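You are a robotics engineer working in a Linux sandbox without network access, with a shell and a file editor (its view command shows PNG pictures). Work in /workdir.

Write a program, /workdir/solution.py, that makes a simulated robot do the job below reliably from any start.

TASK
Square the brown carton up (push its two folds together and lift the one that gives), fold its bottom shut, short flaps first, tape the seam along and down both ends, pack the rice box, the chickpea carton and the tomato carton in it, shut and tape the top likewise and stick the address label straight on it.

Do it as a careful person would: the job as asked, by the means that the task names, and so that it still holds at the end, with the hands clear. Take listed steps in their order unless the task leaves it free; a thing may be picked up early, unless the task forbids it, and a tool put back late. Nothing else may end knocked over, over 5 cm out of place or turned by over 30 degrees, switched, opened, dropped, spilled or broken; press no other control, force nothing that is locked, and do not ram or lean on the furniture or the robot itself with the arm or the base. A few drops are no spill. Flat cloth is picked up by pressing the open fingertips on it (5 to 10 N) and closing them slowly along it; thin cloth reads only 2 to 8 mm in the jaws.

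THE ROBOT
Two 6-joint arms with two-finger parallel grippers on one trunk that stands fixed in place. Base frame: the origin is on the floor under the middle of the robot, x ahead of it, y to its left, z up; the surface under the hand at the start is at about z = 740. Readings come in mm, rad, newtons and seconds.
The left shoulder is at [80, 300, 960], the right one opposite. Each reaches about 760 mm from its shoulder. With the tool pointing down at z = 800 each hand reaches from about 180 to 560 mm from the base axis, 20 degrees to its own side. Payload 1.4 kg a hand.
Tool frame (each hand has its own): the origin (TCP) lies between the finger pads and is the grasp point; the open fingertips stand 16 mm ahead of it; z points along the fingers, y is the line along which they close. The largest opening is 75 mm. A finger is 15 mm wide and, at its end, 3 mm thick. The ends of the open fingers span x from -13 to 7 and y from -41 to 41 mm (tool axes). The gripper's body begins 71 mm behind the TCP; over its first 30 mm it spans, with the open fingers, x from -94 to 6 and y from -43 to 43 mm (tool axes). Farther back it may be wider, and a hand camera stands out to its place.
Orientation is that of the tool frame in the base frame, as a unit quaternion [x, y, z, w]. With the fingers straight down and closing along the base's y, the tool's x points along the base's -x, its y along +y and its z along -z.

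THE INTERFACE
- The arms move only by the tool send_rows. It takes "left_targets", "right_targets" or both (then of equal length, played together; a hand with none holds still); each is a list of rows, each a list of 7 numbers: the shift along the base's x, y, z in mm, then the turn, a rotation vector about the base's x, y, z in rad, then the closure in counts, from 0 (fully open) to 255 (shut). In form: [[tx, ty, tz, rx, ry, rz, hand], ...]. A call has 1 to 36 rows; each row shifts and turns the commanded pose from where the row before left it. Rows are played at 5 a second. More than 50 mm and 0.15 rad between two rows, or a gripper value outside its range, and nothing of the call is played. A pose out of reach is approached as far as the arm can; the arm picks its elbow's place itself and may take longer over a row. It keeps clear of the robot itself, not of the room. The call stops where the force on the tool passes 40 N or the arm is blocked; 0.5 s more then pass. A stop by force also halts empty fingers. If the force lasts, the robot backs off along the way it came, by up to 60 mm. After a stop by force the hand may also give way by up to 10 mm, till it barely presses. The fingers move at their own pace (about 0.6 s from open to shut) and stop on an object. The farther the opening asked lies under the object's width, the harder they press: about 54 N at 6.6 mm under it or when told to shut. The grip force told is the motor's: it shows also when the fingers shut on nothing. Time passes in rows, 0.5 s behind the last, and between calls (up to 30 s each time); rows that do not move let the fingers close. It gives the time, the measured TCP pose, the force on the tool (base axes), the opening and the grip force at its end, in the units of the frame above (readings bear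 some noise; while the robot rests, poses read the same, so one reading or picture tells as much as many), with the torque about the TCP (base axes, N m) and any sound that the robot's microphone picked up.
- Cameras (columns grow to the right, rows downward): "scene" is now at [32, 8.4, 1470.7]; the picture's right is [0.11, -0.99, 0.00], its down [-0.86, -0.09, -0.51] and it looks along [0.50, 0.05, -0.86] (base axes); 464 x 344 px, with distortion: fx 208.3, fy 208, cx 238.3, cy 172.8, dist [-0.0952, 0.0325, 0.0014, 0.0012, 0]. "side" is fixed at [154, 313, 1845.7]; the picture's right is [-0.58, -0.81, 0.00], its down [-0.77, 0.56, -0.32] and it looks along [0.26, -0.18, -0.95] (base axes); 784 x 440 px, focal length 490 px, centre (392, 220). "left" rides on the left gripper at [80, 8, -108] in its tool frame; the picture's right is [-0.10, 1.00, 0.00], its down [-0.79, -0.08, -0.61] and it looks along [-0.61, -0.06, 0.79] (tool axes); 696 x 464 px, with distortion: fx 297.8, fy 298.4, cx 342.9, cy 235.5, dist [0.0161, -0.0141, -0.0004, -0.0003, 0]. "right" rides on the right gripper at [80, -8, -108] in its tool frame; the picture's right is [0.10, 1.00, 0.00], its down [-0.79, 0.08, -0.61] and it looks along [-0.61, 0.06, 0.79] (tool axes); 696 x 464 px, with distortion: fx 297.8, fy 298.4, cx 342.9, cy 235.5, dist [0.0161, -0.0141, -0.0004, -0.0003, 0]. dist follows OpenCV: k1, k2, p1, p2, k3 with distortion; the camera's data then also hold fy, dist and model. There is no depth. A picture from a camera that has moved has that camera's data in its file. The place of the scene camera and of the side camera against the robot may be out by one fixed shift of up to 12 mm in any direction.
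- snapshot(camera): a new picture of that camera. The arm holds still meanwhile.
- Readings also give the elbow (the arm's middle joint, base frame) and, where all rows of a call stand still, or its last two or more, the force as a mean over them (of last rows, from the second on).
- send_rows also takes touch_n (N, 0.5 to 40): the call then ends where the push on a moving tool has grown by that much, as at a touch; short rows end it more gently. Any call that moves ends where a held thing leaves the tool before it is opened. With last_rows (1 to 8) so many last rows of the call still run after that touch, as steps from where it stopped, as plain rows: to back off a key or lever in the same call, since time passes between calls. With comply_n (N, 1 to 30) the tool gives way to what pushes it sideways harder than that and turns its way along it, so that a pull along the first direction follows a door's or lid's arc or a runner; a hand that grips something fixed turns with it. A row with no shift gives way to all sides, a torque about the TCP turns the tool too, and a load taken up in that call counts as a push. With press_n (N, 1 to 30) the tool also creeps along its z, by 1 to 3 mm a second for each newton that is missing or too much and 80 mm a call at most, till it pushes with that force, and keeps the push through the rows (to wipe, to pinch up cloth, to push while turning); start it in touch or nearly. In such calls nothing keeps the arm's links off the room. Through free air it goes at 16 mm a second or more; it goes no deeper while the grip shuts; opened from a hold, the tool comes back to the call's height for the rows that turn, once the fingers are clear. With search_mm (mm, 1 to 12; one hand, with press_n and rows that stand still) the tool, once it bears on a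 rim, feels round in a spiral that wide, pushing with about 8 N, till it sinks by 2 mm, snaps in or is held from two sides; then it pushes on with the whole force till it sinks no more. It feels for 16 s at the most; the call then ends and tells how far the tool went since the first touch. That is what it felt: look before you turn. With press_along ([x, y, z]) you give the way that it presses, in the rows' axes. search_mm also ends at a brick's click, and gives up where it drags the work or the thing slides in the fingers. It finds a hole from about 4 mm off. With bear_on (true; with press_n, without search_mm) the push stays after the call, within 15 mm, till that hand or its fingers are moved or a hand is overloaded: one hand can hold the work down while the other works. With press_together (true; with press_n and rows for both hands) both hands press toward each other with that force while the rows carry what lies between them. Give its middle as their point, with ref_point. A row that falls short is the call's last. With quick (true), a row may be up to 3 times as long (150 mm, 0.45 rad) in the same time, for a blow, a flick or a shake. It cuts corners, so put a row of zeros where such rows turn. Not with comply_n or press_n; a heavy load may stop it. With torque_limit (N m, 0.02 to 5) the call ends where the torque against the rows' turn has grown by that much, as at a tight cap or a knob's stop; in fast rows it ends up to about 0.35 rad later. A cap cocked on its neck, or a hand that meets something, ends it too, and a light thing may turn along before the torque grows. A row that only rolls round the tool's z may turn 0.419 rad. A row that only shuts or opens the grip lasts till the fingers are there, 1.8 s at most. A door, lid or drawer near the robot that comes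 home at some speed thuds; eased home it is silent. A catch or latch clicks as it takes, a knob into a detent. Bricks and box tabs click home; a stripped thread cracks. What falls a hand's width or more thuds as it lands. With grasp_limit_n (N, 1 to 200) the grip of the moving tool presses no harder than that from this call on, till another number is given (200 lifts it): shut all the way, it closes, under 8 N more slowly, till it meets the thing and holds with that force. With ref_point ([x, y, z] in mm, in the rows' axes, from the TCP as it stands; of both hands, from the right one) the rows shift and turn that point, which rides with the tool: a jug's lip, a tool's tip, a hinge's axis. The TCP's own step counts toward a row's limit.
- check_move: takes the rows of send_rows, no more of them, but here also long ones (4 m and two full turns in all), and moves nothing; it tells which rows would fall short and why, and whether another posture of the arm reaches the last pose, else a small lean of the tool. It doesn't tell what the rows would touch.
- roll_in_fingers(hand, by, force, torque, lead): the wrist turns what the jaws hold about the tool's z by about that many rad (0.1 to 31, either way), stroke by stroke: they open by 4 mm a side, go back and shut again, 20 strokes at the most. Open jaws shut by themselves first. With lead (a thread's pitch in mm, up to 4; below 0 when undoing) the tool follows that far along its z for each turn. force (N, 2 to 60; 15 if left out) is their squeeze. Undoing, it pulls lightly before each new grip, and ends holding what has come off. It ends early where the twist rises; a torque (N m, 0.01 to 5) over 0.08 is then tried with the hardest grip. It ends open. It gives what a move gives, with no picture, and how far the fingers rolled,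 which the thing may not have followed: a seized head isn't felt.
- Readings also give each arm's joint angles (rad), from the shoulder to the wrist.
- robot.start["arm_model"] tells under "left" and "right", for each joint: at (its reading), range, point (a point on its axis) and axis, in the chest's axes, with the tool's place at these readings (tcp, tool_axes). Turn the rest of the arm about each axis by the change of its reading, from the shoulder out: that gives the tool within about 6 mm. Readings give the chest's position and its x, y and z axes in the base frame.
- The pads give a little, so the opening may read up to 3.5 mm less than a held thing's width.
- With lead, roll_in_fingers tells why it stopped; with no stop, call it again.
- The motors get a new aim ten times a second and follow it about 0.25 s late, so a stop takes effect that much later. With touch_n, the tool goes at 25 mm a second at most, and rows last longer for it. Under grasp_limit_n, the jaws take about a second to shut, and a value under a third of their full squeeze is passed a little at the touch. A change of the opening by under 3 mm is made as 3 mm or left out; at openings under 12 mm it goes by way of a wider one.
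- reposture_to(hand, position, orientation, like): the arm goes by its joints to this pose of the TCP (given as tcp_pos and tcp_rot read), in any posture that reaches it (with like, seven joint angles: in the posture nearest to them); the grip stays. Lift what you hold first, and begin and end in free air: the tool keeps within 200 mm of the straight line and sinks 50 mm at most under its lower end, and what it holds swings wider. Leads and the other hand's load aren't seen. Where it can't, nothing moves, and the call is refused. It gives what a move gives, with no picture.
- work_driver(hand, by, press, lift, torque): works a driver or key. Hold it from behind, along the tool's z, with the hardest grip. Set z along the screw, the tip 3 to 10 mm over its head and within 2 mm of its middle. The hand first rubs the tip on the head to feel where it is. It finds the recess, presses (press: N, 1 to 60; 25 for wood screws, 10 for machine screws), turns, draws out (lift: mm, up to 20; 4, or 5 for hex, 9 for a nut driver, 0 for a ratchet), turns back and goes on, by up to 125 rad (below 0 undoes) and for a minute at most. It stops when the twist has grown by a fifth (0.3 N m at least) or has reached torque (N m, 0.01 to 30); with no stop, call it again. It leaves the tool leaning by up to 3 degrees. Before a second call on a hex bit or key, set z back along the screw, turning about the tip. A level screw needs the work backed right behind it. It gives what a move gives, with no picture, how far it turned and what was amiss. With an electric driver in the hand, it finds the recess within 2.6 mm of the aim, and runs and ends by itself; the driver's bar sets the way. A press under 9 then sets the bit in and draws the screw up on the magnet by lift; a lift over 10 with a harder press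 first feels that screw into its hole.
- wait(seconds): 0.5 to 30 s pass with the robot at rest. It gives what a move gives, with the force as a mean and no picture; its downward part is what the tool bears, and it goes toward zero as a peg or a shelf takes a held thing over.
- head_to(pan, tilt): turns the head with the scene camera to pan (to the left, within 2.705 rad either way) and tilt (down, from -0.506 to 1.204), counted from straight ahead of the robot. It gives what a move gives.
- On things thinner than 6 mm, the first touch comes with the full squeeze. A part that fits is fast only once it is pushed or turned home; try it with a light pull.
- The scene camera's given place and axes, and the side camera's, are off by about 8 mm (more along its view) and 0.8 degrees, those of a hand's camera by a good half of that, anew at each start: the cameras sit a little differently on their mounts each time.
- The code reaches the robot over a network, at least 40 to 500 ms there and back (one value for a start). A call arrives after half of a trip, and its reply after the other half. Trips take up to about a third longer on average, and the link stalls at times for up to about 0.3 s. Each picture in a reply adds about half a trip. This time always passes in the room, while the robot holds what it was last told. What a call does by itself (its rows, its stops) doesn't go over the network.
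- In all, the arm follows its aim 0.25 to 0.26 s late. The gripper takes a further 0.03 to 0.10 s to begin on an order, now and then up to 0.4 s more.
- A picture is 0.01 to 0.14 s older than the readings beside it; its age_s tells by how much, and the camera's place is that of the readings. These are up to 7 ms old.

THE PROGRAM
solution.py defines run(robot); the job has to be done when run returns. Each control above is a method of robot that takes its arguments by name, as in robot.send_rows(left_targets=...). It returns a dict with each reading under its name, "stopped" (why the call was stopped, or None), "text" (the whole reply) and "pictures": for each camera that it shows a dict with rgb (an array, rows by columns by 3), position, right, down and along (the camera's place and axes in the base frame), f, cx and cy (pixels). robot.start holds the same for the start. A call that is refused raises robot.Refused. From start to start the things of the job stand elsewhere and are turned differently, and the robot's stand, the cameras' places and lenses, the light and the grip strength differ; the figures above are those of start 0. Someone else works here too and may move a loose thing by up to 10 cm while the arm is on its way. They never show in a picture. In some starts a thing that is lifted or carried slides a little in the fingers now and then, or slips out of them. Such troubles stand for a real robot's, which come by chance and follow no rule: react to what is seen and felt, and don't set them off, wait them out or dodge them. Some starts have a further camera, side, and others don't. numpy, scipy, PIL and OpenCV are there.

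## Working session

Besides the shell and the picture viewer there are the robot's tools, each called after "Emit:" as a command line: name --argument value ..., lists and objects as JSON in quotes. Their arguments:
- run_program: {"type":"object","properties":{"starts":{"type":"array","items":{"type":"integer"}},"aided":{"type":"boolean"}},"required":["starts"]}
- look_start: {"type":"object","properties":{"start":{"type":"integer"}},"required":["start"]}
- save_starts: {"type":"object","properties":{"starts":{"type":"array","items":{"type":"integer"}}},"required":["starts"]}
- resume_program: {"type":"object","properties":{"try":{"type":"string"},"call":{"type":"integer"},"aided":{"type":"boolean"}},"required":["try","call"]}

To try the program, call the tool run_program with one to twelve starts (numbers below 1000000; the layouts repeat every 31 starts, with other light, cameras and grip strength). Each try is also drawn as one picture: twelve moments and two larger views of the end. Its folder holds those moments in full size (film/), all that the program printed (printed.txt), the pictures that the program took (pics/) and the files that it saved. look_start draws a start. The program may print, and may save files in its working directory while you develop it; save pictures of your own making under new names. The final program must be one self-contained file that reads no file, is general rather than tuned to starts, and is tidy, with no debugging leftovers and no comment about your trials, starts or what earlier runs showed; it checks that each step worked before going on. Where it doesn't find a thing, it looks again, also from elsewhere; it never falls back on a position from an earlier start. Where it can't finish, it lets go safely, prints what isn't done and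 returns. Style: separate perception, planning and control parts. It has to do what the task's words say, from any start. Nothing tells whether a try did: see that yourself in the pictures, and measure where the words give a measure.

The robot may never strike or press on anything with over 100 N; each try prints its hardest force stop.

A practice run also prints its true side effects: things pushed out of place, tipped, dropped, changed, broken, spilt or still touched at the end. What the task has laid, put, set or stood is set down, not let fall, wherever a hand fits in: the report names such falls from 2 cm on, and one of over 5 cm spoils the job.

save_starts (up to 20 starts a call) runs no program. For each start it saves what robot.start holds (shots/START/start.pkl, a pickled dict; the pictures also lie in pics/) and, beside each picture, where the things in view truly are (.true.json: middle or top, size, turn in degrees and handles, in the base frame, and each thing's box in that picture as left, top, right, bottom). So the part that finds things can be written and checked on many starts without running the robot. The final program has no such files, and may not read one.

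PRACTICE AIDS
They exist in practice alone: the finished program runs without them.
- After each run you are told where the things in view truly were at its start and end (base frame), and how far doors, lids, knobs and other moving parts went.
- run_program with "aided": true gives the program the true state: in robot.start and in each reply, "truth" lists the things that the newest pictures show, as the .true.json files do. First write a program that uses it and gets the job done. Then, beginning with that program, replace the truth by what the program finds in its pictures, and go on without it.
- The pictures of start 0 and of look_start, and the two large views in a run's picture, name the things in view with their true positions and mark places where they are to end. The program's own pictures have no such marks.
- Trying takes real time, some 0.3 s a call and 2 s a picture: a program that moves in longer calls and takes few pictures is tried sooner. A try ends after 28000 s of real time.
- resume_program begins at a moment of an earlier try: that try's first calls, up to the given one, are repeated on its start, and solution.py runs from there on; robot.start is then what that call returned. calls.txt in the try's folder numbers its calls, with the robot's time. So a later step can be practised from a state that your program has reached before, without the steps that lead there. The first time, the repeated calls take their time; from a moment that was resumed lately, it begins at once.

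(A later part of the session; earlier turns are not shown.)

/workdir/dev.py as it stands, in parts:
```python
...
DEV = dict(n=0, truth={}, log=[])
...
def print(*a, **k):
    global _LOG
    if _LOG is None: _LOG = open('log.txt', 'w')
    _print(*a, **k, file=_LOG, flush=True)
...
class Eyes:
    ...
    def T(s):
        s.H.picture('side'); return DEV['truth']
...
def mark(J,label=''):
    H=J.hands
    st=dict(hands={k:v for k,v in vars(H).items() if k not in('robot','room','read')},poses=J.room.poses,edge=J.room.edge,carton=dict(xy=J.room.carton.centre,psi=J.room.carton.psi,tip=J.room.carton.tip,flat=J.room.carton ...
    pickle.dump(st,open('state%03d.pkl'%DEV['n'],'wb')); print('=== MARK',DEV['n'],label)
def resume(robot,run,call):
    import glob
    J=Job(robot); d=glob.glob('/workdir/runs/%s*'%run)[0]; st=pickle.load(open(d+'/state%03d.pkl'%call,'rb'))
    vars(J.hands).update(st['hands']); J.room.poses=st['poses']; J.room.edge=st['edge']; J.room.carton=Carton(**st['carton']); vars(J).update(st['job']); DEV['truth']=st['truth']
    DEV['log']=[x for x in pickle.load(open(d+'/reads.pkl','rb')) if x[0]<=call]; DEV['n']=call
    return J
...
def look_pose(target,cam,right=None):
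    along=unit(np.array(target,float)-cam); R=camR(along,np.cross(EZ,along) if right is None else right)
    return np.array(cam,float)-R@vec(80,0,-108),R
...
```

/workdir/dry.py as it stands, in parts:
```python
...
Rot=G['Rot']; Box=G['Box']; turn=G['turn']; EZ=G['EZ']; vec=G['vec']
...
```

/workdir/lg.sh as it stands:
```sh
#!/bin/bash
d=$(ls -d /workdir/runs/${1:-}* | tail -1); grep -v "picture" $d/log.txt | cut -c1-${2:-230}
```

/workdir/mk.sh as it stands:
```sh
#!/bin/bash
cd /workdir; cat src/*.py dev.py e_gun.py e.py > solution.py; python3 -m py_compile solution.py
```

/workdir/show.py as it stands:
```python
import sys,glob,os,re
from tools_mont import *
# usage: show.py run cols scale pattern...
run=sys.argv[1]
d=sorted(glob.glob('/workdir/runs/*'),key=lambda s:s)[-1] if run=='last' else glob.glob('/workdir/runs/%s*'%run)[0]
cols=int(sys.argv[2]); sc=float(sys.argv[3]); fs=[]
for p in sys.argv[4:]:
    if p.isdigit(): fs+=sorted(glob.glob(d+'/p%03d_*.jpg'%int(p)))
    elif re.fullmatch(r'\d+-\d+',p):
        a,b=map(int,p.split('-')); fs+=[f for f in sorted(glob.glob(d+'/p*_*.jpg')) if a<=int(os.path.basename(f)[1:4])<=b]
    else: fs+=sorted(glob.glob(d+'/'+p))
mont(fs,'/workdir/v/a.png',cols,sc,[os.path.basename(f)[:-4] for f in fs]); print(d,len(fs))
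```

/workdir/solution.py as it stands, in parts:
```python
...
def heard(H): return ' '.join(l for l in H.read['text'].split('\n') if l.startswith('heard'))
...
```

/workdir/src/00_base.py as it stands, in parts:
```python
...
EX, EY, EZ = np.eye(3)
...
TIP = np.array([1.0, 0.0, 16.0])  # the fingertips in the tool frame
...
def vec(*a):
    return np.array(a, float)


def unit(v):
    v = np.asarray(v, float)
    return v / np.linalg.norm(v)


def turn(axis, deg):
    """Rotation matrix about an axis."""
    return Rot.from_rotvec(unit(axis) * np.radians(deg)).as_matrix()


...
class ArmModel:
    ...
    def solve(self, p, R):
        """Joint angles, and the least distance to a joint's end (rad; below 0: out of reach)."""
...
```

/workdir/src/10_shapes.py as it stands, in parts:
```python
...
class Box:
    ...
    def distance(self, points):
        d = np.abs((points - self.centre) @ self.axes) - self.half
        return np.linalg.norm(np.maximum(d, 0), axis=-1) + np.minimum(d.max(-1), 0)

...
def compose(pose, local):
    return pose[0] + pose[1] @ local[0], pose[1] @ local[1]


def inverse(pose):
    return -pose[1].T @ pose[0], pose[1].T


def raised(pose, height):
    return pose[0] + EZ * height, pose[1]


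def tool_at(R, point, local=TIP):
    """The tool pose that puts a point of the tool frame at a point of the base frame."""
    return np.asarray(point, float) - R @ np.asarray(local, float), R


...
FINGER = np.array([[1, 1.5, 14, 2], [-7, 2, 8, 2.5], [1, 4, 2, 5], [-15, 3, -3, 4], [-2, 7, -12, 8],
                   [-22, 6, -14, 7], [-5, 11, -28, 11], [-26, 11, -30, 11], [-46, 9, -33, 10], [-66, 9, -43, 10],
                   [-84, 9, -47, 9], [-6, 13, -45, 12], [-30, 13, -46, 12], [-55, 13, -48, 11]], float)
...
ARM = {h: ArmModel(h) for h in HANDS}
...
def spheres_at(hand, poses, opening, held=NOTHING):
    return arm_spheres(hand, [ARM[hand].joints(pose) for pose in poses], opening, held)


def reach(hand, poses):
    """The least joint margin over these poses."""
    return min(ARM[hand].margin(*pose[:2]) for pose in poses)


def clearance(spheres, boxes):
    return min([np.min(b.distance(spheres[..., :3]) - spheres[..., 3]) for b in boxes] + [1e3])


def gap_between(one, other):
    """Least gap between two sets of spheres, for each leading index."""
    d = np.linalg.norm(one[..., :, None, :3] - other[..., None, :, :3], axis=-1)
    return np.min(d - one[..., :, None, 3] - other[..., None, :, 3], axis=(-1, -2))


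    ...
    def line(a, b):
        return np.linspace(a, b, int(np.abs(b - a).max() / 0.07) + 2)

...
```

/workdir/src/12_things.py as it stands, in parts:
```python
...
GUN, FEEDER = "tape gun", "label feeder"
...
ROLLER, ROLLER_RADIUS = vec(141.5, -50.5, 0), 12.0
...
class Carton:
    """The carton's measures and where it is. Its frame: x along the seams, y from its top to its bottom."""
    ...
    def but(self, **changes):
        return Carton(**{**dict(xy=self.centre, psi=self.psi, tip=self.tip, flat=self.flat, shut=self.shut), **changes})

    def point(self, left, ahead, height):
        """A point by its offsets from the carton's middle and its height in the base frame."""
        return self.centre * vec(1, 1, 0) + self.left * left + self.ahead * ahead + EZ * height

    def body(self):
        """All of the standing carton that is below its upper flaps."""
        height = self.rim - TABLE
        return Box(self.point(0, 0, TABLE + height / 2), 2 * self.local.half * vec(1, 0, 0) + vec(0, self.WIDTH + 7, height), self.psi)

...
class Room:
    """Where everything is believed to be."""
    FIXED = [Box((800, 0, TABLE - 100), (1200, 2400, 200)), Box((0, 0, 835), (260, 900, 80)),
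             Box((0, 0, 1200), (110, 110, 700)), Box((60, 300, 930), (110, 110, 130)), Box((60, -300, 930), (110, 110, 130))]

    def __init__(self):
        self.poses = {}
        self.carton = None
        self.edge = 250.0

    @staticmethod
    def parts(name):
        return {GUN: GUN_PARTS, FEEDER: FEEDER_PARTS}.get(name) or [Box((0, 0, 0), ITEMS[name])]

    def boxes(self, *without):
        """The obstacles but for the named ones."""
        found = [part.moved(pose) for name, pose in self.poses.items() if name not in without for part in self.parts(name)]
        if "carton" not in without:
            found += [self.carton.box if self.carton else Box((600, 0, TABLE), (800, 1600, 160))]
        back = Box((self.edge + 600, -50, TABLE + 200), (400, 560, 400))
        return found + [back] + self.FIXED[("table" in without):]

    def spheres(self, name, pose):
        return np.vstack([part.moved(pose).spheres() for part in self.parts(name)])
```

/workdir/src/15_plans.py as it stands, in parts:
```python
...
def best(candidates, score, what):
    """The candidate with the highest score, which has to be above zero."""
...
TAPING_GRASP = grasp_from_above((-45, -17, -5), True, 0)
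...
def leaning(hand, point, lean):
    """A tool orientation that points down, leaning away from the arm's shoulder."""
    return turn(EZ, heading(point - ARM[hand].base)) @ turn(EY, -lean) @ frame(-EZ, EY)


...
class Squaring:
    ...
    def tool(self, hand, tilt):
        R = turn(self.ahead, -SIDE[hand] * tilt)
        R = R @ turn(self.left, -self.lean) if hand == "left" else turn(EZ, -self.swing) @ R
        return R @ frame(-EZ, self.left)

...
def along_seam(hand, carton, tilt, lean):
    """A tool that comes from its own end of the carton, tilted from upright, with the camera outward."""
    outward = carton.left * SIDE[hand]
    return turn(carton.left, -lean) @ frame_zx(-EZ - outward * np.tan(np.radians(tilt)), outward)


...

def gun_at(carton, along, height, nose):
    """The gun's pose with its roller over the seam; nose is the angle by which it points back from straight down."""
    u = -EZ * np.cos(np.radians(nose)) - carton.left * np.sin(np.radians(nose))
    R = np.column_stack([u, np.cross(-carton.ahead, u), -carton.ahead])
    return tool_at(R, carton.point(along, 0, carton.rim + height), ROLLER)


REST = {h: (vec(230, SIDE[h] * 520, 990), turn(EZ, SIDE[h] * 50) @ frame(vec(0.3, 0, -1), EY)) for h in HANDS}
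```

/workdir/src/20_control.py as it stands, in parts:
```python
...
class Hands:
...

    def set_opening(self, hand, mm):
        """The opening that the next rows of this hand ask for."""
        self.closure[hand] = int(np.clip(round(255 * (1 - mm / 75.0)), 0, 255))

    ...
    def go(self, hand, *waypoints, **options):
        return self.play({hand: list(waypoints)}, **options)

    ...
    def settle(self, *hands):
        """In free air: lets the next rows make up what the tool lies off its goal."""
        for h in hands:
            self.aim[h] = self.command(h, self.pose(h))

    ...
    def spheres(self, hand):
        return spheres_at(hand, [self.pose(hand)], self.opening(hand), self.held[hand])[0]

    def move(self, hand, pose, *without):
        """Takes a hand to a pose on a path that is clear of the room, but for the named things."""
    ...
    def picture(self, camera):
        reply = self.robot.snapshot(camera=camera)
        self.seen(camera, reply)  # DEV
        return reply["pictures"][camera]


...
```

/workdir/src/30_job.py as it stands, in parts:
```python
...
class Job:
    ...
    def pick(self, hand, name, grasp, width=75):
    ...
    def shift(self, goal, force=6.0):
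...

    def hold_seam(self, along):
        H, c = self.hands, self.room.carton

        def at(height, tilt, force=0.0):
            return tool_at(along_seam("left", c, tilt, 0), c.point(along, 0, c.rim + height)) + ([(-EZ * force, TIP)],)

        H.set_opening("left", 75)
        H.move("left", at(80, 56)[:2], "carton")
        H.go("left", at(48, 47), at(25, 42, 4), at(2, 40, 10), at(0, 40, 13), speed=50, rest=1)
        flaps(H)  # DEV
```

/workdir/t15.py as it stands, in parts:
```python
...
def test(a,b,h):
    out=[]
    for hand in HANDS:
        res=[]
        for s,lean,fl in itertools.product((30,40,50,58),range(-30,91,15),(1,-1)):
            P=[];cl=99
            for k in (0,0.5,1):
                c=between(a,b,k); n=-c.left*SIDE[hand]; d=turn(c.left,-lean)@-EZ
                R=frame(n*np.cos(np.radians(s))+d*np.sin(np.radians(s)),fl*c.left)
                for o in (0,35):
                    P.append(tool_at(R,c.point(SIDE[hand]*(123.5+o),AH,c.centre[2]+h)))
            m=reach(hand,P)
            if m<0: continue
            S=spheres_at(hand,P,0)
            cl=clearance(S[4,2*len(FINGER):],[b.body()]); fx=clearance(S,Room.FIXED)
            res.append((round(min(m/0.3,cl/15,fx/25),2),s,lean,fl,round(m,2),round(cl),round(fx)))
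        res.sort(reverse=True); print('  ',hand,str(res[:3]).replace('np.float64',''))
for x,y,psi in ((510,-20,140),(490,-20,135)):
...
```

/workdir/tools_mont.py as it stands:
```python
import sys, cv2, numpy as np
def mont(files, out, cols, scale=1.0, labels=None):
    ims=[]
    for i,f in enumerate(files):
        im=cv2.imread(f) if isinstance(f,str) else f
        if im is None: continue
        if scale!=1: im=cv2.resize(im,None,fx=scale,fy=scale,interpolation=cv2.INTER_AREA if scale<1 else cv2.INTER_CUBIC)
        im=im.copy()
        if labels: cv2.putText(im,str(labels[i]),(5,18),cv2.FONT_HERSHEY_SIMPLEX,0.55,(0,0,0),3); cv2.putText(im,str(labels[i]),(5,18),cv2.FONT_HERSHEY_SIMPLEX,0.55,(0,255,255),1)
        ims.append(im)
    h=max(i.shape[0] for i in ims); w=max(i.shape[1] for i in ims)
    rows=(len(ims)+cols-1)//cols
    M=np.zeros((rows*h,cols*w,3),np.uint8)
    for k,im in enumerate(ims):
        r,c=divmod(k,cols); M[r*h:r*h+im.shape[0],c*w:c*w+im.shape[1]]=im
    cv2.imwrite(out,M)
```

```bash
cd /workdir && time python3 t14.py "[(x,y,psi,0) for psi in (120,130) for x,y in ((470,-20),(470,-70),(470,-120),(510,-70),(510,-120),(510,-20),(440,-100))]"
```

```text
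470 -20 120 0 ((0.71), 14, (-12, 100, -60, 45, -135, (0.55))) | ((0.5), 11, (-1, 100, -40, 30, 0, (0.88)))
470 -70 120 0 ((0.63), 24, (-7, 100, -60, 60, 0, (0.54))) | ((0.39), 20, (0, 100, -60, 60, -45, (0.53)))
470 -120 120 0 ((0.54), 31, (-3, 100, -60, 60, 0, (0.55))) | ((0.25), 26, (17, 100, -60, 60, -45, (0.54)))
510 -70 120 0 ((0.66), 41, (-13, 100, -60, 60, 0, (0.54))) | ((0.42), 37, (-4, 100, -60, 60, -45, (0.52)))
510 -120 120 0 ((0.56), 52, (-14, 100, -60, 60, 45, (0.24))) | ((0.29), 42, (5, 100, -40, 60, -45, (0.76)))
510 -20 120 0 ((0.79), 33, (-19, 100, -40, 60, -45, (0.74))) | ((0.57), 29, (-8, 100, -40, 30, 0, (0.7)))
440 -100 120 0 ((0.56), 13, (9, 100, -60, 60, 0, (0.54))) | ((0.29), 9, (17, 100, -60, 60, -45, (0.53)))
470 -20 130 0 ((0.61), 7, (10, 100, -60, 60, -45, (0.52))) | ((0.36), 4, (22, 100, -60, 60, -45, (0.52)))
470 -70 130 0 ((0.51), 13, (23, 100, -60, 60, 0, (0.54))) | ((0.22), 13, (39, 100, -60, 60, -45, (0.53)))
470 -120 130 0 ((0.44), 21, (29, 100, -40, 60, -45, (0.74))) | None
510 -70 130 0 ((0.53), 38, (10, 100, -60, 60, 0, (0.54))) | ((0.25), 29, (31, 100, -60, 60, -45, (0.53)))
510 -120 130 0 ((0.45), 47, (16, 100, -40, 60, -45, (0.75))) | ((0.12), 28, (39, 100, -60, 60, -45, (0.45)))
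510 -20 130 0 ((0.63), 30, (5, 100, -60, 60, 0, (0.54))) | ((0.38), 26, (13, 100, -60, 60, -45, (0.53)))
440 -100 130 0 ((0.46), -3, (35, 100, -60, 60, -45, (0.52))) | ((0.12), -2, (40, 100, -80, 45, -135, (0.2)))
real	0m7.583s
user	0m7.144s
sys	0m0.540s
```

```bash
cd /workdir && cat > t16.py <<'EOF'
import glob,sys
exec(''.join(open(f).read() for f in sorted(glob.glob('src/[01]*.py'))))
np.set_printoptions(precision=0,suppress=True)
room=Room(); G=TAPING_GRASP; held=room.spheres(GUN,inverse(G))
def gp(c,a,h,n): return compose(gun_at(c,a,h,n),G)
for tip,shut in((90,1),(-90,2)):
  c=Carton((480,-40),135,tip=tip,shut=shut)
  for a,h,n in ((-165,-50,0),(-136,20,0),(-40,20,0),(110,20,45),(136,0,58),(136,-45,62),(136,-45,80),(136,0,80),(145,-45,35)):
    P=gp(c,a,h,n); s=spheres_at('right',[P],24,held)[0]; q,m=ARM['right'].solve(*P)
    d=np.array([b.distance(s[:,:3])-s[:,3] for b in Room.FIXED]); i,j=np.unravel_index(d.argmin(),d.shape)
    print(tip,a,h,n,P[0],'m%.2f'%m,np.degrees(q),'box',i,'sph',j-len(s),s[j],round(d.min()))
EOF
python3 t16.py; python3 show.py 041 2 1.0 157 153; python3 - <<'EOF'
import cv2
EOF
```

```text
90 -165 -50 0 [ 624. -177. 1066.] m0.76 [  1.  26.  98. -34. 134.   0.] box 0 sph -13 [ 610. -160.  890.   24.] 126
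90 -136 20 0 [ 603. -156. 1136.] m0.81 [  4.  18.  93. -21. 131.   0.] box 4 sph -1 [ 162. -294. 1211.   48.] 173
90 -40 20 0 [ 536.  -88. 1136.] m1.01 [ 15.   6. 108. -23. 120.   0.] box 4 sph -2 [ 154. -275. 1214.   45.] 177
90 110 20 45 [ 329.  118. 1105.] m0.94 [ 68.   4. 120. -34.  67. -45.] box 2 sph -5 [ 144.  -90. 1154.   42.] 54
90 136 0 58 [ 288.  159. 1057.] m0.73 [ 77.  15. 121. -46.  58. -58.] box 2 sph -4 [ 109.  -88. 1134.   42.] 21
90 136 -45 62 [ 282.  165. 1002.] m0.51 [ 78.  25. 124. -59.  57. -62.] box 2 sph -4 [ 108.  -68. 1093.   42.] 12
90 136 -45 80 [262. 185. 950.] m0.33 [ 82.  39. 121. -69.  53. -80.] box 2 sph -3 [  92.  -60. 1082.   42.] -5
90 136 0 80 [262. 185. 995.] m0.48 [ 82.  31. 120. -61.  53. -80.] box 2 sph -4 [  94.  -43. 1076.   42.] -3
90 145 -45 35 [ 325.  122. 1056.] m0.76 [ 68.   8. 127. -44.  67. -35.] box 2 sph -5 [ 146.  -86. 1118.   42.] 54
-90 -165 -50 0 [ 624. -177.  984.] m0.66 [  1.  34. 106. -50. 134.   0.] box 0 sph -13 [ 610. -160.  808.   24.] 44
-90 -136 20 0 [ 603. -156. 1054.] m0.81 [  4.  23. 105. -38. 131.   0.] box 0 sph -13 [ 589. -139.  878.   24.] 114
-90 -40 20 0 [ 536.  -88. 1054.] m0.80 [ 15.  12. 120. -42. 120.   0.] box 0 sph -13 [521. -71. 878.  24.] 114
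-90 110 20 45 [ 329.  118. 1024.] m0.60 [ 68.  13. 131. -54.  67. -45.] box 2 sph -5 [ 148.  -82. 1087.   42.] 55
-90 136 0 58 [288. 159. 975.] m0.41 [ 77.  28. 127. -64.  58. -58.] box 2 sph -4 [ 113.  -67. 1077.   42.] 18
-90 136 -45 62 [282. 165. 920.] m0.22 [ 78.  40. 126. -75.  57. -62.] box 2 sph -3 [ 108.  -68. 1074.   42.] 12
-90 136 -45 80 [262. 185. 868.] m0.10 [ 82.  55. 117. -82.  53. -80.] box 1 sph -6 [104.  25. 876.  42.] -41
-90 136 0 80 [262. 185. 913.] m0.21 [ 82.  46. 120. -76.  53. -80.] box 2 sph -2 [  91.  -69. 1099.   45.] -6
-90 145 -45 35 [325. 122. 975.] m0.41 [ 68.  21. 134. -65.  67. -35.] box 0 sph -13 [385.  65. 818.  24.] 54
/workdir/runs/041_start20 2
```

View /workdir/v/a.png

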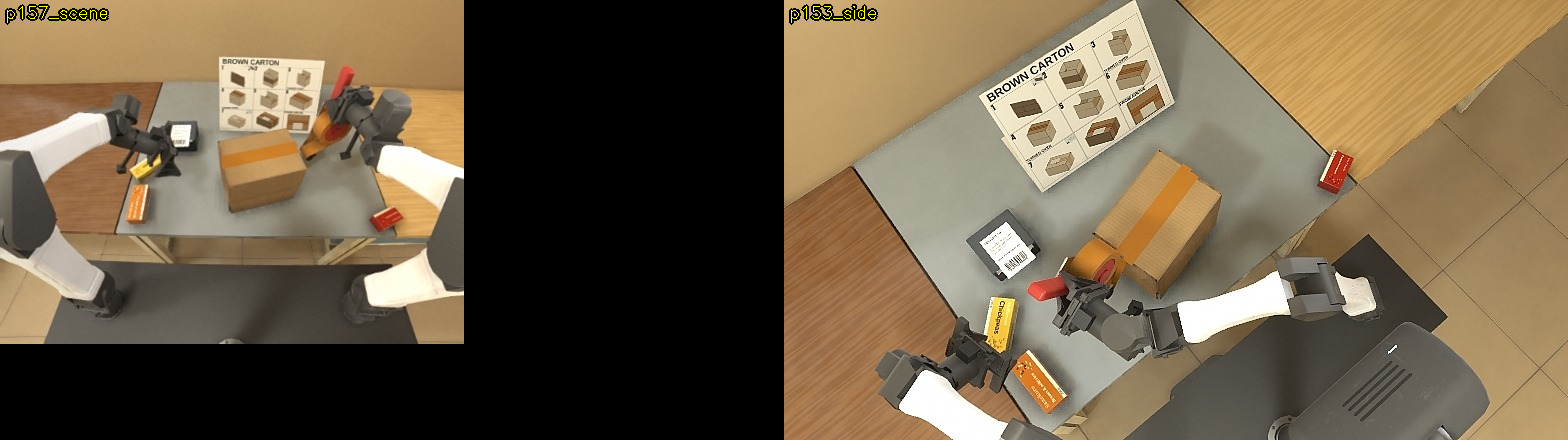

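```bash
cd /workdir && sed -i 's/Box((0, 0, 1200), (110, 110, 700))/Box((0, 0, 1200), (70, 70, 700))/' src/12_things.py && cat > t14.py <<'EOF'
import glob,sys
exec(''.join(open(f).read() for f in sorted(glob.glob('src/[01]*.py'))))
np.set_printoptions(precision=1,suppress=True)
room=Room(); FIX=Room.FIXED
def test(x,y,psi,tip,shut,n):
    G=TAPING_GRASP; held=room.spheres(GUN,inverse(G))
    def gp(c,a,h,n): return compose(gun_at(c,a,h,n),G)
    c=Carton((x,y),psi,tip=tip,shut=shut)
    first=[gp(c,-165,-50,0),gp(c,-136,-50,0),gp(c,-136,20,0),gp(c,-60,20,0),gp(c,40,20,25)]
    last=[gp(c,125,14,n),gp(c,136,0,n),gp(c,136,-45,n)]
    m=reach('right',first+last)
    if m<0.1: return None
    sr=spheres_at('right',last,24,held); fx=clearance(spheres_at('right',first+last,24,held),FIX)
    bestv=(-999,)
    for al,ah,sw,lean,roll in itertools.product((0,50,100),(70,),(-80,-60,-40,-20,0),(0,15,30,45,60),(-135,-90,-45,0,45,90)):
        p=c.point(al,ah,c.rim); R=turn(EZ,sw)@leaning('left',p,lean)@turn(EZ,roll); P=[tool_at(R,p),tool_at(R,p+EZ*20)]
        ml=reach('left',P)
        if ml<0.15: continue
        s=spheres_at('left',P,0)
        if clearance(s[0,2*len(FINGER):],[c.body()])<15 or clearance(s[0],[c.body()])<-2: continue
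        g=min(gap_between(s[0],sr).min(),gap_between(s[1],sr[0]))
        if g>bestv[0]: bestv=(round(g),al,sw,lean,roll,round(ml,2))
    return round(m,2),round(fx),bestv
for x,y,psi,n in eval(sys.argv[1]):
    print(x,y,psi,n,str(test(x,y,psi,90,1,n)).replace('np.float64',''),'|',str(test(x,y,psi,-90,2,n)).replace('np.float64',''))
EOF
time python3 t14.py "[(x,y,psi,n) for n in (75,90) for psi in (95,110,120) for x,y in ((470,-60),(470,-120),(430,-120),(470,-180))]"
```

```text
470 -60 95 75 None | None
470 -120 95 75 ((0.44), 79, (7, 0, 0, 45, 90, (0.46))) | ((0.4), 44, (29, 0, 0, 45, -45, (0.44)))
430 -120 95 75 ((0.39), 63, (17, 0, 0, 45, 90, (0.56))) | ((0.25), 44, (39, 0, -20, 30, 90, (0.2)))
470 -180 95 75 ((0.5), 89, (-14, 50, 0, 45, 90, (0.43))) | ((0.41), 44, (6, 0, 0, 45, 90, (0.3)))
470 -60 110 75 ((0.58), 46, (13, 100, -60, 60, 0, (0.54))) | ((0.45), 11, (43, 0, 0, 30, 90, (0.57)))
470 -120 110 75 ((0.58), 56, (17, 100, -60, 60, 0, (0.44))) | ((0.38), 9, (29, 0, -40, 45, 45, (0.42)))
430 -120 110 75 ((0.53), 37, (24, 100, -60, 60, 0, (0.54))) | ((0.35), -18, (44, 0, -40, 45, 0, (0.39)))
470 -180 110 75 ((0.43), 69, (8, 100, -40, 60, 0, (0.78))) | ((0.19), 6, (25, 100, -60, 60, 0, (0.38)))
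470 -60 120 75 ((0.57), 33, (35, 100, -60, 60, -45, (0.53))) | ((0.37), -19, (51, 0, -20, 30, -90, (0.41)))
470 -120 120 75 ((0.42), 44, (31, 100, -60, 60, -45, (0.35))) | ((0.18), -20, (48, 50, -60, 60, -45, (0.18)))
430 -120 120 75 ((0.4), 19, (43, 50, -60, 60, 0, (0.48))) | ((0.16), -22, (56, 50, -60, 60, -45, (0.46)))
470 -180 120 75 ((0.28), 53, (31, 100, -60, 60, 0, (0.3))) | None
470 -60 95 90 None | None
470 -120 95 90 ((0.32), 79, (34, 0, 0, 45, 90, (0.46))) | ((0.18), 39, (47, 0, -20, 30, 90, (0.18)))
430 -120 95 90 ((0.37), 52, (39, 0, 0, 45, -45, (0.45))) | ((0.25), 20, (56, 0, 0, 30, 90, (0.37)))
470 -180 95 90 ((0.48), 82, (6, 0, -20, 45, 90, (0.15))) | ((0.41), 44, (29, 0, 0, 45, 90, (0.3)))
470 -60 110 90 ((0.49), 20, (41, 0, -40, 45, 45, (0.48))) | ((0.45), -6, (56, 0, -20, 30, 45, (0.34)))
470 -120 110 90 ((0.47), 19, (34, 0, 0, 45, 90, (0.55))) | ((0.33), -7, (49, 0, 0, 30, 90, (0.23)))
430 -120 110 90 ((0.44), 2, (42, 0, -40, 45, 45, (0.42))) | ((0.29), -37, (57, 0, -40, 30, -135, (0.16)))
470 -180 110 90 ((0.29), 17, (16, 0, 0, 45, -90, (0.23))) | ((0.12), -7, (39, 0, -20, 45, 45, (0.22)))
470 -60 120 90 ((0.46), 1, (50, 0, -40, 45, 0, (0.25))) | ((0.32), -39, (62, 0, -60, 60, 0, (0.37)))
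470 -120 120 90 ((0.28), 1, (43, 0, -40, 45, 45, (0.25))) | None
430 -120 120 90 ((0.26), 1, (52, 50, -60, 60, -45, (0.23))) | None
470 -180 120 90 ((0.1), 1, (41, 50, -40, 45, -135, (0.25))) | None
real	0m7.898s
user	0m7.577s
sys	0m0.492s
```

```bash
cd /workdir
python3 - <<'EOF'
import re
p='/workdir/src/15_plans.py'; s=open(p).read()
a=s.index('def gun_at'); b=s.index('REST =')
s=s[:a]+'''class Taping:
    """The gun's roller goes up the right wall, along the seam and down the left wall; the left hand steadies the carton."""
    WALL, TAIL, LEVEL = Carton.LENGTH / 2 + Carton.BOARD + ROLLER_RADIUS, 55.0, 85.0
    ROLLER_IN_TOOL = compose(inverse(TAPING_GRASP), (ROLLER, np.eye(3)))[0]

    def __init__(self, room):
        self.room, self.carton = room, room.carton
        self.offset = vec(-4, 0, 14)  # where the readings put the roller less where it is: along, across, up

    def at(self, along, height, nose, press=(0, 0)):
        """A waypoint by the roller's place, the nose's angle from straight down, and the push to the left and down."""
        c = self.carton
        u = -EZ * np.cos(np.radians(nose)) - c.left * np.sin(np.radians(nose))
        R = np.column_stack([u, np.cross(-c.ahead, u), -c.ahead])
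        gun = tool_at(R, c.point(*(vec(along, 0, c.rim + height) + self.offset)), ROLLER)
        return compose(gun, TAPING_GRASP) + ([(c.left * press[0] - EZ * press[1], self.ROLLER_IN_TOOL)],)

    def roller(self, tool):
        """Where the roller is at a pose of the tool: along, across, up."""
        c = self.carton
        d = tool[0] + tool[1] @ self.ROLLER_IN_TOOL - c.point(0, 0, c.rim)
        return vec(d @ c.left, d @ c.ahead, d[2]) - self.offset

    def on_seam(self, height, tilt, force=0.0):
        """The open left fingers, one on each long flap."""
        c = self.carton
        return tool_at(along_seam("left", c, tilt, 0), c.point(50, 0, c.rim + height)) + ([(-EZ * force, TIP)],)

    def beyond_gun(self):
        """The left fingertips on the far flap, with the arm passing over the gun at the left wall."""
        c = self.carton
        last = [self.at(a, h, self.LEVEL) for a, h in ((105, 12), (self.WALL, 0), (self.WALL, -self.TAIL))]
        gun = spheres_at("right", last, 24, self.room.spheres(GUN, inverse(TAPING_GRASP)))

        def pose(choice):
            point = c.point(choice[0], 58, c.rim)
            return tool_at(turn(EZ, choice[1]) @ leaning("left", point, choice[2]) @ turn(EZ, choice[3]), point)

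        def score(choice):
            poses = [pose(choice), raised(pose(choice), 45)]
            margin = reach("left", poses) / 0.3
            if margin <= 0:
                return margin
            s = spheres_at("left", poses, 0)
            return min(1.0, margin, clearance(s[0, 2 * len(FINGER):], [c.body()]) / 25, gap_between(s[0], gun).min() / 50)

        return pose(best(itertools.product((-30, 0, 30, 60), (-40, -20, 0), (25, 35, 45), (-45, 0, 45, 90)), score, "steady the carton"))


'''+s[b:]
open(p,'w').write(s)
p='/workdir/src/30_job.py'; s=open(p).read()
a=s.index('    def hold_seam')
s=s[:a]+'''    def tape(self, force=7.0):
        H, plan = self.hands, Taping(self.room)
        wall, tail, level, r = plan.WALL, plan.TAIL, plan.LEVEL, ROLLER_RADIUS

        def roll(*steps, **options):
            H.go("right", *[plan.at(*step) for step in steps], **options)
            roller(self, plan)  # DEV
            return plan.roller(H.pose("right"))

        H.move("right", plan.at(-wall - 45, 10, 0)[:2])
        H.set_opening("left", 75)
        H.move("left", plan.on_seam(80, 56)[:2], "carton")
        H.go("left", plan.on_seam(48, 47), plan.on_seam(25, 42, 4), plan.on_seam(2, 40, 10), plan.on_seam(0, 40, 13), speed=50, rest=1)
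        roll((-wall - 22, -tail, 0), speed=80, rest=1)
        H.picture('left'); mark(self, 'ready')  # DEV
        plan.offset[0] += roll((-wall, -tail, 0, (force, 0)), speed=30, rest=1)[0] + wall
        roll((-wall, -tail, 0, (force, 0)), (-wall, -6, 0, (force, 0)), speed=40)
        plan.offset[2] += roll((-wall, -2, 0, (2, 0)), (-wall + 2, r, 0, (1, 0)), (-wall + r + 10, r + 2, 0),
                               (-wall + r + 10, r, 0, (0, force)), speed=30, rest=1)[2] - r
        roll((-wall + r + 10, r, 0, (0, force)), (-40, r, 0, (0, force)), speed=50)
        H.picture('left')  # DEV
        H.go("left", plan.on_seam(5, 40), plan.on_seam(60, 50), speed=100)
        H.settle("left")
        H.move("left", REST["left"], "carton")
        mark(self, 'half')  # DEV
        plan.offset[2] += roll(*[(a, r, n, (0, force - 1)) for a, n in zip(np.linspace(-30, 105, 7), np.linspace(0, level, 7))],
                               speed=60, rest=1)[2] - r
        hold = plan.beyond_gun()
        H.set_opening("left", 0)
        H.move("left", raised(hold, 45))
        H.go("left", hold, hold + ([(-EZ * 16, TIP)],), speed=50, rest=1)
        H.picture('scene'); mark(self, 'held')  # DEV
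        roll((wall - r - 6, r, level, (0, force)), speed=30)
        plan.offset[0] += roll((wall - r - 3, r, level, (0, 2)), (wall, r, level, (0, 1)), (wall + 6, -10, level),
                               (wall, -10, level, (-force, 0)), speed=30, rest=1)[0] - wall
        roll((wall, -10, level, (-force, 0)), (wall, -tail, level, (-force, 0)), speed=40)
        roll((wall + 10, -tail, level), speed=40)
        H.go("left", hold, raised(hold, 45), speed=100)
        H.settle("left")
        H.move("left", REST["left"])
        mark(self, 'down')  # DEV
        for nose, out, down in ((55, 10, 3), (42, 14, 8), (32, 18, 14), (22, 24, 20)):
            roll((wall + out, -tail - down, nose), speed=60)
            if "snap" in H.heard():
                break
        roll((wall + 60, -20, 30), (wall + 60, 60, 30))
'''
open(p,'w').write(s)
p='/workdir/src/20_control.py'; s=open(p).read()
s=s.replace('''    def set_opening(''','''    def heard(self):
        """The sounds of the last call."""
        return " ".join(line[6:] for line in self.read["text"].splitlines() if line.startswith("heard"))

    def set_opening(''')
open(p,'w').write(s)
EOF
cat > e_gun.py <<'EOF'
def roller(J,plan):
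    if 'dry' in os.getcwd(): return
    c=J.room.carton; g=compose(J.hands.pose('right'),inverse(TAPING_GRASP))
    J.hands.picture('side'); T=DEV['last_truth']; t=T.get('red tape gun'); tr=''
    if t and 'handles' in t:
        d=unit(np.array(t['handles'][0])-t['centre']); d0=unit(g[1]@vec(-93.2,-17.6,0)); Rt=Rot.from_rotvec(np.cross(d0,d)).as_matrix()@g[1]
        q=np.array(t['centre'])+Rt@ROLLER-c.point(0,0,c.rim); tr=vec(q@c.left,q@c.ahead,q[2])
    i=T.get('brown carton inside',{})
    print('     ROLLER est',plan.roller(J.hands.pose('right')),'true',tr,'off',plan.offset,'| carton',i.get('centre',i.get('top')),i.get('yaw'),[T[n]['now'] for n in T if n.endswith('flap') and 'now' in T[n]])
EOF
cat > e.py <<'EOF'
def exp(robot):
    J=resume(robot,'037_start20',95); H=J.hands; room=J.room
    J.eyes.find_carton()
    J.shift(room.carton.but(xy=(455,-90),psi=100,shut=1))
    mark(J,'shifted')
    H.move('left',REST['left'])
    J.eyes.find_carton()
    J.pick('right',GUN,TAPING_GRASP)
    mark(J,'gun')
    J.tape()
    H.move('right',(vec(420,-400,1150),H.pose('right')[1])); H.picture('scene'); H.picture('side')
    H.move('left',look_pose(room.carton.point(120,0,900),room.carton.point(300,-90,1010))); H.picture('left')
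EOF
grep -n "shift(\|but(" runs/037_start20/log.txt | head -3; ./mk.sh; python3 dry.py 20 037_start20 95
```

```text
=== MARK 102 shifted
=== MARK 108 gun
=== MARK 113 ready
=== MARK 120 half
    best steady the carton 1.0 (0, -20, 45, 45)
=== MARK 125 held
=== MARK 131 down
24 {'hands': (11, 3)}
31 {'right REACH': ((-0.07), 9, [1.29, 1.68, 0.24, -0.33, 0.37, -1.28], [398.0, 261.0, 889.0])}
32 {'right REACH': ((-0.33), 8, [1.31, 1.71, 0.24, -0.39, 0.35, -1.48], [394.0, 284.0, 878.0]), 'right beam': (-2, 14)}
33 {'right REACH': ((-0.23), 7, [1.28, 1.81, 0.24, -0.46, 0.28, -1.53], [401.0, 245.0, 830.0]), 'right beam': (-24, 7)}
34 {'right REACH': ((-0.31), 3, [1.3, 1.8, 0.24, -0.48, 0.36, -1.48], [397.0, 273.0, 833.0]), 'right beam': (-23, 1)}
37 {'right REACH': ((-0.22), 0, [1.3, 1.77, 0.24, -0.44, 0.36, -1.4], [398.0, 267.0, 844.0]), 'right beam': (-16, 0)}
calls 46 t 292.4000000000001
```

```bash
cd /workdir && cat > t16.py <<'EOF'
import glob,sys
exec(''.join(open(f).read() for f in sorted(glob.glob('src/[01]*.py'))))
np.set_printoptions(precision=0,suppress=True)
room=Room(); held=room.spheres(GUN,inverse(TAPING_GRASP))
for x,y,psi in eval(sys.argv[1]):
  o=[]
  for tip,shut in((90,1),(-90,2)):
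    room.carton=Carton((x,y),psi,tip=tip,shut=shut); T=Taping(room); w=T.WALL
    P=[T.at(*a) for a in ((-w-45,10,0),(-w-22,-55,0),(-w,-55,0),(-40,12,0),(105,12,85),(w+10,-55,85),(w+24,-75,22))]
    o.append('%s fx%d'%(' '.join('%.2f'%reach('right',[p]) for p in P),clearance(spheres_at('right',P,24,held),Room.FIXED)))
  print(x,y,psi,' | '.join(o))
EOF
python3 t16.py "[(455,-90,100),(455,-110,100),(470,-100,104),(440,-100,100),(480,-100,106)]"
```

```text
455 -90 100 0.86 0.63 0.61 0.85 0.48 0.36 0.61 fx58 | 0.60 0.44 0.42 0.59 0.48 0.26 0.59 fx24
455 -110 100 0.87 0.63 0.61 0.83 0.49 0.46 0.63 fx59 | 0.61 0.44 0.42 0.56 0.49 0.44 0.55 fx26
470 -100 104 0.97 0.74 0.71 0.89 0.56 0.52 0.72 fx56 | 0.72 0.48 0.47 0.64 0.56 0.52 0.55 fx20
440 -100 100 0.82 0.58 0.57 0.80 0.46 0.43 0.59 fx51 | 0.55 0.38 0.36 0.53 0.46 0.39 0.56 fx14
480 -100 106 1.03 0.80 0.77 0.93 0.58 0.55 0.77 fx55 | 0.79 0.49 0.49 0.68 0.54 0.55 0.54 fx20
```

```bash
cd /workdir && sed -i 's/xy=(455,-90),psi=100/xy=(470,-100),psi=103/' e.py && ./mk.sh
```

```text
(no output)
```

Emit:
resume_program --try "037_start20" --call 95 --aided true

```text
start 20: the program ran to its end; ended at 297 s after 64 calls; force stops 0; side effects: kit gun is still touched; picture: runs/043_start20/film.png
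truly, at the start (base frame, mm): brown carton middle [498.0, -26.0, 742.0], turned -85.0 degrees; rice box middle [381.0, 338.0, 760.0], turned 3.0 degrees; brown carton inside top [454.0, -30.0, 828.0], turned -85.0 degrees; chickpea carton middle [424.0, 209.0, 761.0], turned 163.0 degrees; tomato carton middle [335.0, -531.0, 759.0], turned 114.0 degrees; address label middle [658.0, 221.0, 815.0], turned -88.0 degrees; brown carton back bottom flap middle [419.0, -203.0, 752.0], turned to 0.0 degrees (shut 90.0, open 0.0); brown carton front bottom flap middle [405.0, -34.0, 742.0], turned to 0.0 degrees (shut 90.0, open 0.0); brown carton left bottom flap middle [406.0, 2.0, 749.0], turned to 0.0 degrees (shut 90.0, open 0.0); brown carton back wall middle [512.0, -195.0, 752.0], turned to 178.0 degrees (shut 90.0, open 0.0); brown carton left wall middle [496.0, 9.0, 749.0], turned to 2.0 degrees (shut 90.0, open 0.0); brown carton left top flap middle [585.0, 16.0, 749.0], turned to 0.0 degrees (shut 90.0, open 0.0); brown carton back top flap middle [606.0, -188.0, 752.0], turned to 0.0 degrees (shut 90.0, open 0.0); label feeder middle [684.0, 222.0, 777.0], turned -88.0 degrees; brown carton front top flap middle [592.0, -19.0, 742.0], turned to 0.0 degrees (shut 90.0, open 0.0); red tape gun middle [556.0, -405.0, 769.0], turned 7.0 degrees
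truly, at the end (base frame, mm): brown carton middle [387.0, -148.0, 876.0], turned -77.0 degrees; rice box middle [381.0, 338.0, 760.0], turned 3.0 degrees; brown carton inside top [471.0, -128.0, 921.0], turned -77.0 degrees; chickpea carton middle [538.0, 338.0, 761.0], turned 136.0 degrees; tomato carton middle [335.0, -531.0, 759.0], turned 114.0 degrees; address label middle [658.0, 221.0, 815.0], turned -88.0 degrees; red tape gun middle [430.0, -425.0, 1094.0], turned -75.0 degrees; brown carton left wall middle [444.0, -13.0, 876.0], turned to 87.7 degrees (shut 90.0, open 0.0); brown carton left bottom flap middle [452.0, -55.0, 921.0], turned to 93.5 degrees (shut 90.0, open 0.0); brown carton left top flap middle [444.0, -14.0, 787.0], turned to 1.0 degrees (shut 90.0, open 0.0); brown carton front bottom flap middle [429.0, -138.0, 927.0], turned to 90.4 degrees (shut 90.0, open 0.0); brown carton back bottom flap middle [515.0, -125.0, 927.0], turned to 90.4 degrees (shut 90.0, open 0.0); brown carton back wall middle [557.0, -115.0, 876.0], turned to 92.3 degrees (shut 90.0, open 0.0); brown carton front top flap middle [388.0, -148.0, 783.0], turned to 1.3 degrees (shut 90.0, open 0.0); brown carton right bottom flap middle [492.0, -208.0, 921.0], turned to 93.5 degrees (shut 90.0, open 0.0); brown carton back top flap middle [557.0, -115.0, 783.0], turned to 0.4 degrees (shut 90.0, open 0.0)
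truly, parts that move: brown carton back bottom flap turns from 90 (shut) to 0 (open) degrees: 0 at the start, -1.5 to 90.4 on the way, 90.4 at the end; brown carton front bottom flap turns from 90 (shut) to 0 (open) degrees: 0 at the start, -1.1 to 90.4 on the way, 90.4 at the end; brown carton left bottom flap turns from 90 (shut) to 0 (open) degrees: 0 at the start, 0 to 172 on the way, 93.5 at the end; brown carton back wall turns from 90 (shut) to 0 (open) degrees: 178 at the start, 87.9 to 178 on the way, 92.3 at the end; brown carton left wall turns from 90 (shut) to 0 (open) degrees: 2 at the start, 2 to 92.1 on the way, 87.7 at the end; brown carton left top flap turns from 90 (shut) to 0 (open) degrees: 0 at the start, 0 to 1.2 on the way, 1 at the end; brown carton back top flap turns from 90 (shut) to 0 (open) degrees: 0 at the start, 0 to 5.3 on the way, 0.4 at the end; brown carton front top flap turns from 90 (shut) to 0 (open) degrees: 0 at the start, -8.7 to 2.6 on the way, 1.3 at the end
```

```bash
cd /workdir && ./lg.sh 043 200 | grep -v "^        \[" | cut -c1-190; ls runs/043_start20/*.jpg | tr '\n' ' ' | sed 's/runs.043_start20.//g'
```

```text
     bbf=45 btf=1 bw=90 fbf=45 ftf=0 lbf=93 lw=89 rbf=93 rw=89 | inside [493  -6 921] y-94 t | 
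   carton [493.   -7.5 875.5] 86.0 was [493.   -7.5 875.5] 86.0
 97 t179.3 | l [501 168 895] e[-0.5 0.2 0.4] r[0 0 0] F[0 0 0] o0.0 
 98 t182.1 | r [476 -183 895] e[0.1 0.2 -0.6] r[0 0 0] F[-2 0 1] o0.0 
 99 t183.5 | l [499 136 895] e[-0.8 -0.1 -1.2] r[0 0 0] F[2 0 0] o0.0 | r [479 -151 895] e[-1.1 -0.9 -0.8] r[0 0 0] F[-2 0 1] o0.0 
100 t188.5 | l [435 23 884] e[0. 0. 0.] r[0 0 0] F[-2 5 2] o0.0 | r [508 -232 882] e[0. 0. 0.] r[0 0 0] F[2 -6 1] o0.0 
     bbf=43 btf=1 bw=92 fbf=45 ftf=0 lbf=92 ltf=1 lw=87 rbf=93 rw=87 | inside [479 -99 921] y-73 t | 
102 t190.8 | l [426 70 895] e[-1.1 -8.9 4.6] r[-2 -1 -1] F[0 0 0] o0.0 | r [505 -272 895] e[-10.6 13.3  6.5] r[4 3 0] F[0 0 -1] o0.0 
     bbf=43 btf=1 bw=92 fbf=44 ftf=0 lbf=92 ltf=1 lw=87 rbf=93 rw=87 | inside [470 -91 921] y-75 t | 
=== MARK 103 shifted
104 t195.6 | l [230 520 990] e[-0.4 0.2 -0.5] r[0 0 0] F[0 1 0] o0.0 
     bbf=43 btf=1 bw=92 fbf=44 ftf=0 lbf=92 ltf=1 lw=87 rbf=93 rw=87 | inside [470 -91 921] y-75 t | 
   carton [471.5 -94.5 875.5] 105.0 was [ 470.  -100.   875.5] 103
106 t204.0 | r [484 -593 883] e[1.3 0.7 1. ] r[-1 0 0] F[0 1 1] o75.0 
107 t205.0 | r [470 -617 839] e[0.9 1.2 -0.3] r[-1 0 0] F[2 -3 -1] o75.0 
109 t206.8 | r [470 -605 764] e[-1.2 -1.9 0.9] r[0 0 0] F[0 1 1] o75.0 
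110 t208.8 | r [470 -605 764] e[-0.2 -2.3 1.2] r[0 0 0] F[-1 1 0] o21.9 
111 t210.2 | r [476 -603 840] e[-6.9 -3.7 -6.6] r[-1 2 -1] F[-1 2 -4] o21.9 
=== MARK 111 gun
112 t216.8 | r [535 -304 1163] e[-1.8 -1.5 -20.5] r[1 5 0] F[1 0 -3] o21.9 
113 t221.7 | l [455 -34 1019] e[-0.3 1.8 0.3] r[0 0 0] F[0 1 0] o74.9 
114 t225.1 | l [439 -17 918] e[16.9 -23.1 28.1] r[-7 -5 -1] F[-1 1 20] o74.2 
115 t226.9 | r [530 -282 1098] e[-3.  2.1 -22.1] r[1 5 0] F[0 0 -5] o21.9 
     ROLLER est [-155.5    0.2  -54. ] true [-151.    -6.8  -51.3] off [-4.  0. 14.] | carton [471.0, -91.0, 921.0] -75.0 [92.9, 89.8, 90.4, 93.2, 1.1, 1.6, -0.7]
=== MARK 117 ready
118 t229.8 | r [515 -236 1090] e[6. -25. -14.7] r[-7 1 -6] F[1 -8 -5] o21.9 heard: rip
     ROLLER est [-131.8    0.2  -53.9] true [-133.5   -8.1  -50.5] off [-4.  0. 14.] | carton [472.0, -91.0, 921.0] -75.0 [92.9, 90.3, 90.4, 93.2, 1.1, 2.3]
120 t232.4 | r [514 -232 1140] e[6.1 -25.9 -18.2] r[-8 1 -6] F[3 -7 -4] o21.9 
     ROLLER est [-134.5   -1.7   -7.9] true [-133.4  -10.9   -6.4] off [-0.3  0.  14. ] | carton [472.0, -91.0, 921.0] -75.0 [92.9, 90.3, 90.3, 93.2, 1.1, 2.3, -1.5]
122 t236.8 | r [513 -237 1129] e[-0.5 2.4 7.8] r[2 -1 0] F[0 0 3] o21.8 
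     ROLLER est [-111.5   -4.9    7.3] true [-104.3  -12.7   11.7] off [-0.3  0.  14. ] | carton [472.0, -91.0, 921.0] -75.0 [92.9, 90.3, 90.3, 93.2, 1.1, 2.4, -1.5]
124 t239.3 | r [494 -167 1123] e[2.5 0.6 15.7] r[3 -3 0] F[-2 -2 1] o21.8 heard: snap, rip, rip
     ROLLER est [-42.4   0.8  13. ] true [-40.2  -7.1  12. ] off [-0.3  0.   9.3] | carton [472.0, -91.0, 921.0] -75.0 [92.9, 90.3, 90.4, 93.2, 1.1, 2.4, -1.5]
127 t241.2 | l [456 -35 1001] e[0. -1.1 -2.1] r[0 0 0] F[-1 0 -2] o74.9 
128 t246.2 | l [230 520 990] e[1.1 -0.5 1.6] r[0 0 0] F[1 1 1] o74.9 
=== MARK 128 half
129 t254.0 | r [402 185 1001] e[-1.7 -2.8 -0.7] r[-6 0 -1] F[-1 -2 3] o21.8 heard: rip, rip, rip, rip, rip, rip
130 t254.8 | r [402 185 1001] e[-1.8 -2.9 -0.7] r[-7 0 -1] F[0 -1 2] o21.8 
     ROLLER est [104.   -5.6   9.9] true [99.   3.1 11. ] off [-0.3  0.   9.3] | carton [471.0, -91.0, 921.0] -75.0 [92.9, 1.1, 90.2, 90.3, 1.6, -0.8]
    best steady the carton 0.36 (0, 0, 45, 90)
132 t261.2 | l [518 -73 986] e[-0.9 0.2 1.8] r[0 0 0] F[-2 2 -1] o0.0 
133 t264.2 | l [519 -72 943] e[0. 0. 0.] r[0 0 0] F[-2 3 16] o0.0 left OUT: row 12 (row 12: the arm would meet the other arm; short by 8.0 mm and 0.035 rad)
=== MARK 134 held
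135 t265.2 | r [400 184 999] e[0. 0. 0.] r[0 0 0] F[1 1 2] o21.8 right OUT: row 1 (row 1: the arm would meet the other arm; short by 5.0 mm and 0.0 rad)
     ROLLER est [105.2  -4.4  11.6] true [100.9   5.1   9.9] off [-0.3  0.   7.2] | carton [475.0, -90.0, 921.0] -75.0 [90.4, 92.9, 90.1, 93.2, 1.1, -1.7]
137 t266.1 | r [400 184 999] e[0. 0. 0.] r[0 0 0] F[1 1 2] o21.8 right OUT: row 1 (row 1: the arm would meet the other arm; short by 6.0 mm and 0.017 rad)
     ROLLER est [105.2  -4.4  11.6] true [100.9   5.1   9.9] off [-0.3  0.   7.2] | carton [475.0, -90.0, 921.0] -75.0 [90.4, 92.9, 90.1, 93.2, 1.1, -1.7]
139 t268.7 | r [406 167 938] e[-0.8 5.  8.5] r[-7 -1 1] F[0 0 8] o22.6 
     ROLLER est [116.6 -13.5   0.2] true [86.9 -2.8 11. ] off [-30.6   0.    7.2] | carton [475.0, -90.0, 921.0] -75.0 [90.4, 92.9, 90.1, 93.2, 1.1, -1.7]
141 t270.3 | r [400 195 942] e[0.8 -4.5 10.6] r[-9 -2 -2] F[-1 -3 8] o22.7 
     ROLLER est [135.7  -5.7  -0.7] true [101.    2.8  10.4] off [-30.6   0.    7.2] | carton [475.0, -90.0, 921.0] -75.0 [90.4, 92.9, 90.1, 93.2, 1.1, -1.8]
143 t271.8 | l [518 -73 986] e[-19.5 10.8 -34.7] r[4 7 0] F[0 0 2] o0.0 
144 t278.4 | l [230 520 990] e[-11.4 10.2 -12.5] r[-3 -4 0] F[-1 -1 -1] o0.0 
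=== MARK 144 down
145 t280.8 | r [413 146 1024] e[-0.6 -1.8 19.7] r[-8 -4 0] F[-1 3 13] o23.1 heard: rip
     ROLLER est [122.9   7.   -3.1] true [82.3 12.4  9.7] off [-30.6   0.    7.2] | carton [471.0, -91.0, 921.0] -75.0 [92.9, 90.1, 90.4, 1.1, 93.2, 0.9]
147 t282.4 | r [421 118 1047] e[0.3 -3. 29.2] r[-8 -6 0] F[-2 1 18] o23.4 
     ROLLER est [121.8  15.   -3.6] true [76.2 19.3  9.6] off [-30.6   0.    7.2] | carton [474.0, -90.0, 921.0] -75.0 [92.9, 90.4, 90.4, 1.1, 93.2, -1.2]
149 t283.7 | r [427  94 1057] e[2.8 -6.5 42.3] r[-6 -8 -1] F[-2 -1 22] o23.6 
     ROLLER est [124.8  26.2  -2.3] true [72.9 28.3 11.3] off [-30.6   0.    7.2] | carton [482.0, -88.0, 920.0] -75.0 [92.9, 90.4, 90.3, 1.1, 93.2, -6.5]
151 t285.1 | r [434  69 1062] e[1. -0.1 62.2] r[9 -10  1] F[-2 0 19] o23.6 
     ROLLER est [181.3  48.2   2.9] true [164.1  51.3  -2. ] off [-30.6   0.    7.2] | carton [469.0, -62.0, 938.0] -75.0 [93.5, 90.4, 90.4, 93.2, 1.0, -0.2]
153 t286.9 | r [417 127 1188] e[0.3  5. -12.9] r[6 2 0] F[1 0 -6] o21.8 heard: snap
     ROLLER est [221.    4.9  53.4] true [185.8   3.8  46.9] off [-30.6   0.    7.2] | carton [471.0, -128.0, 921.0] -77.0 [93.5, 90.4, 90.4, 1.0, 93.5]
155 t291.7 | r [421 -402 1170] e[0.8  3.1 -18.8] r[10 5 0] F[1 0 -4] o21.8 
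158 t297.2 | l [384 85 943] e[-0.3 -0.5 1.8] r[0 0 0] F[0 0 0] o0.0 
p096_side.jpg p101_side.jpg p103_side.jpg p105_side.jpg p108_side.jpg p116_side.jpg p117_left.jpg p119_side.jpg p121_side.jpg p123_side.jpg p125_side.jpg p126_left.jpg p131_side.jpg p134_scene.jpg p136_side.jpg p138_side.jpg p140_side.jpg p142_side.jpg p146_side.jpg p148_side.jpg p150_side.jpg p152_side.jpg p154_side.jpg p156_scene.jpg p157_side.jpg p159_left.jpg 
```

```bash
cd /workdir && python3 show.py 043 2 1.0 117 126 134 157 159 131
```

```text
/workdir/runs/043_start20 6
```

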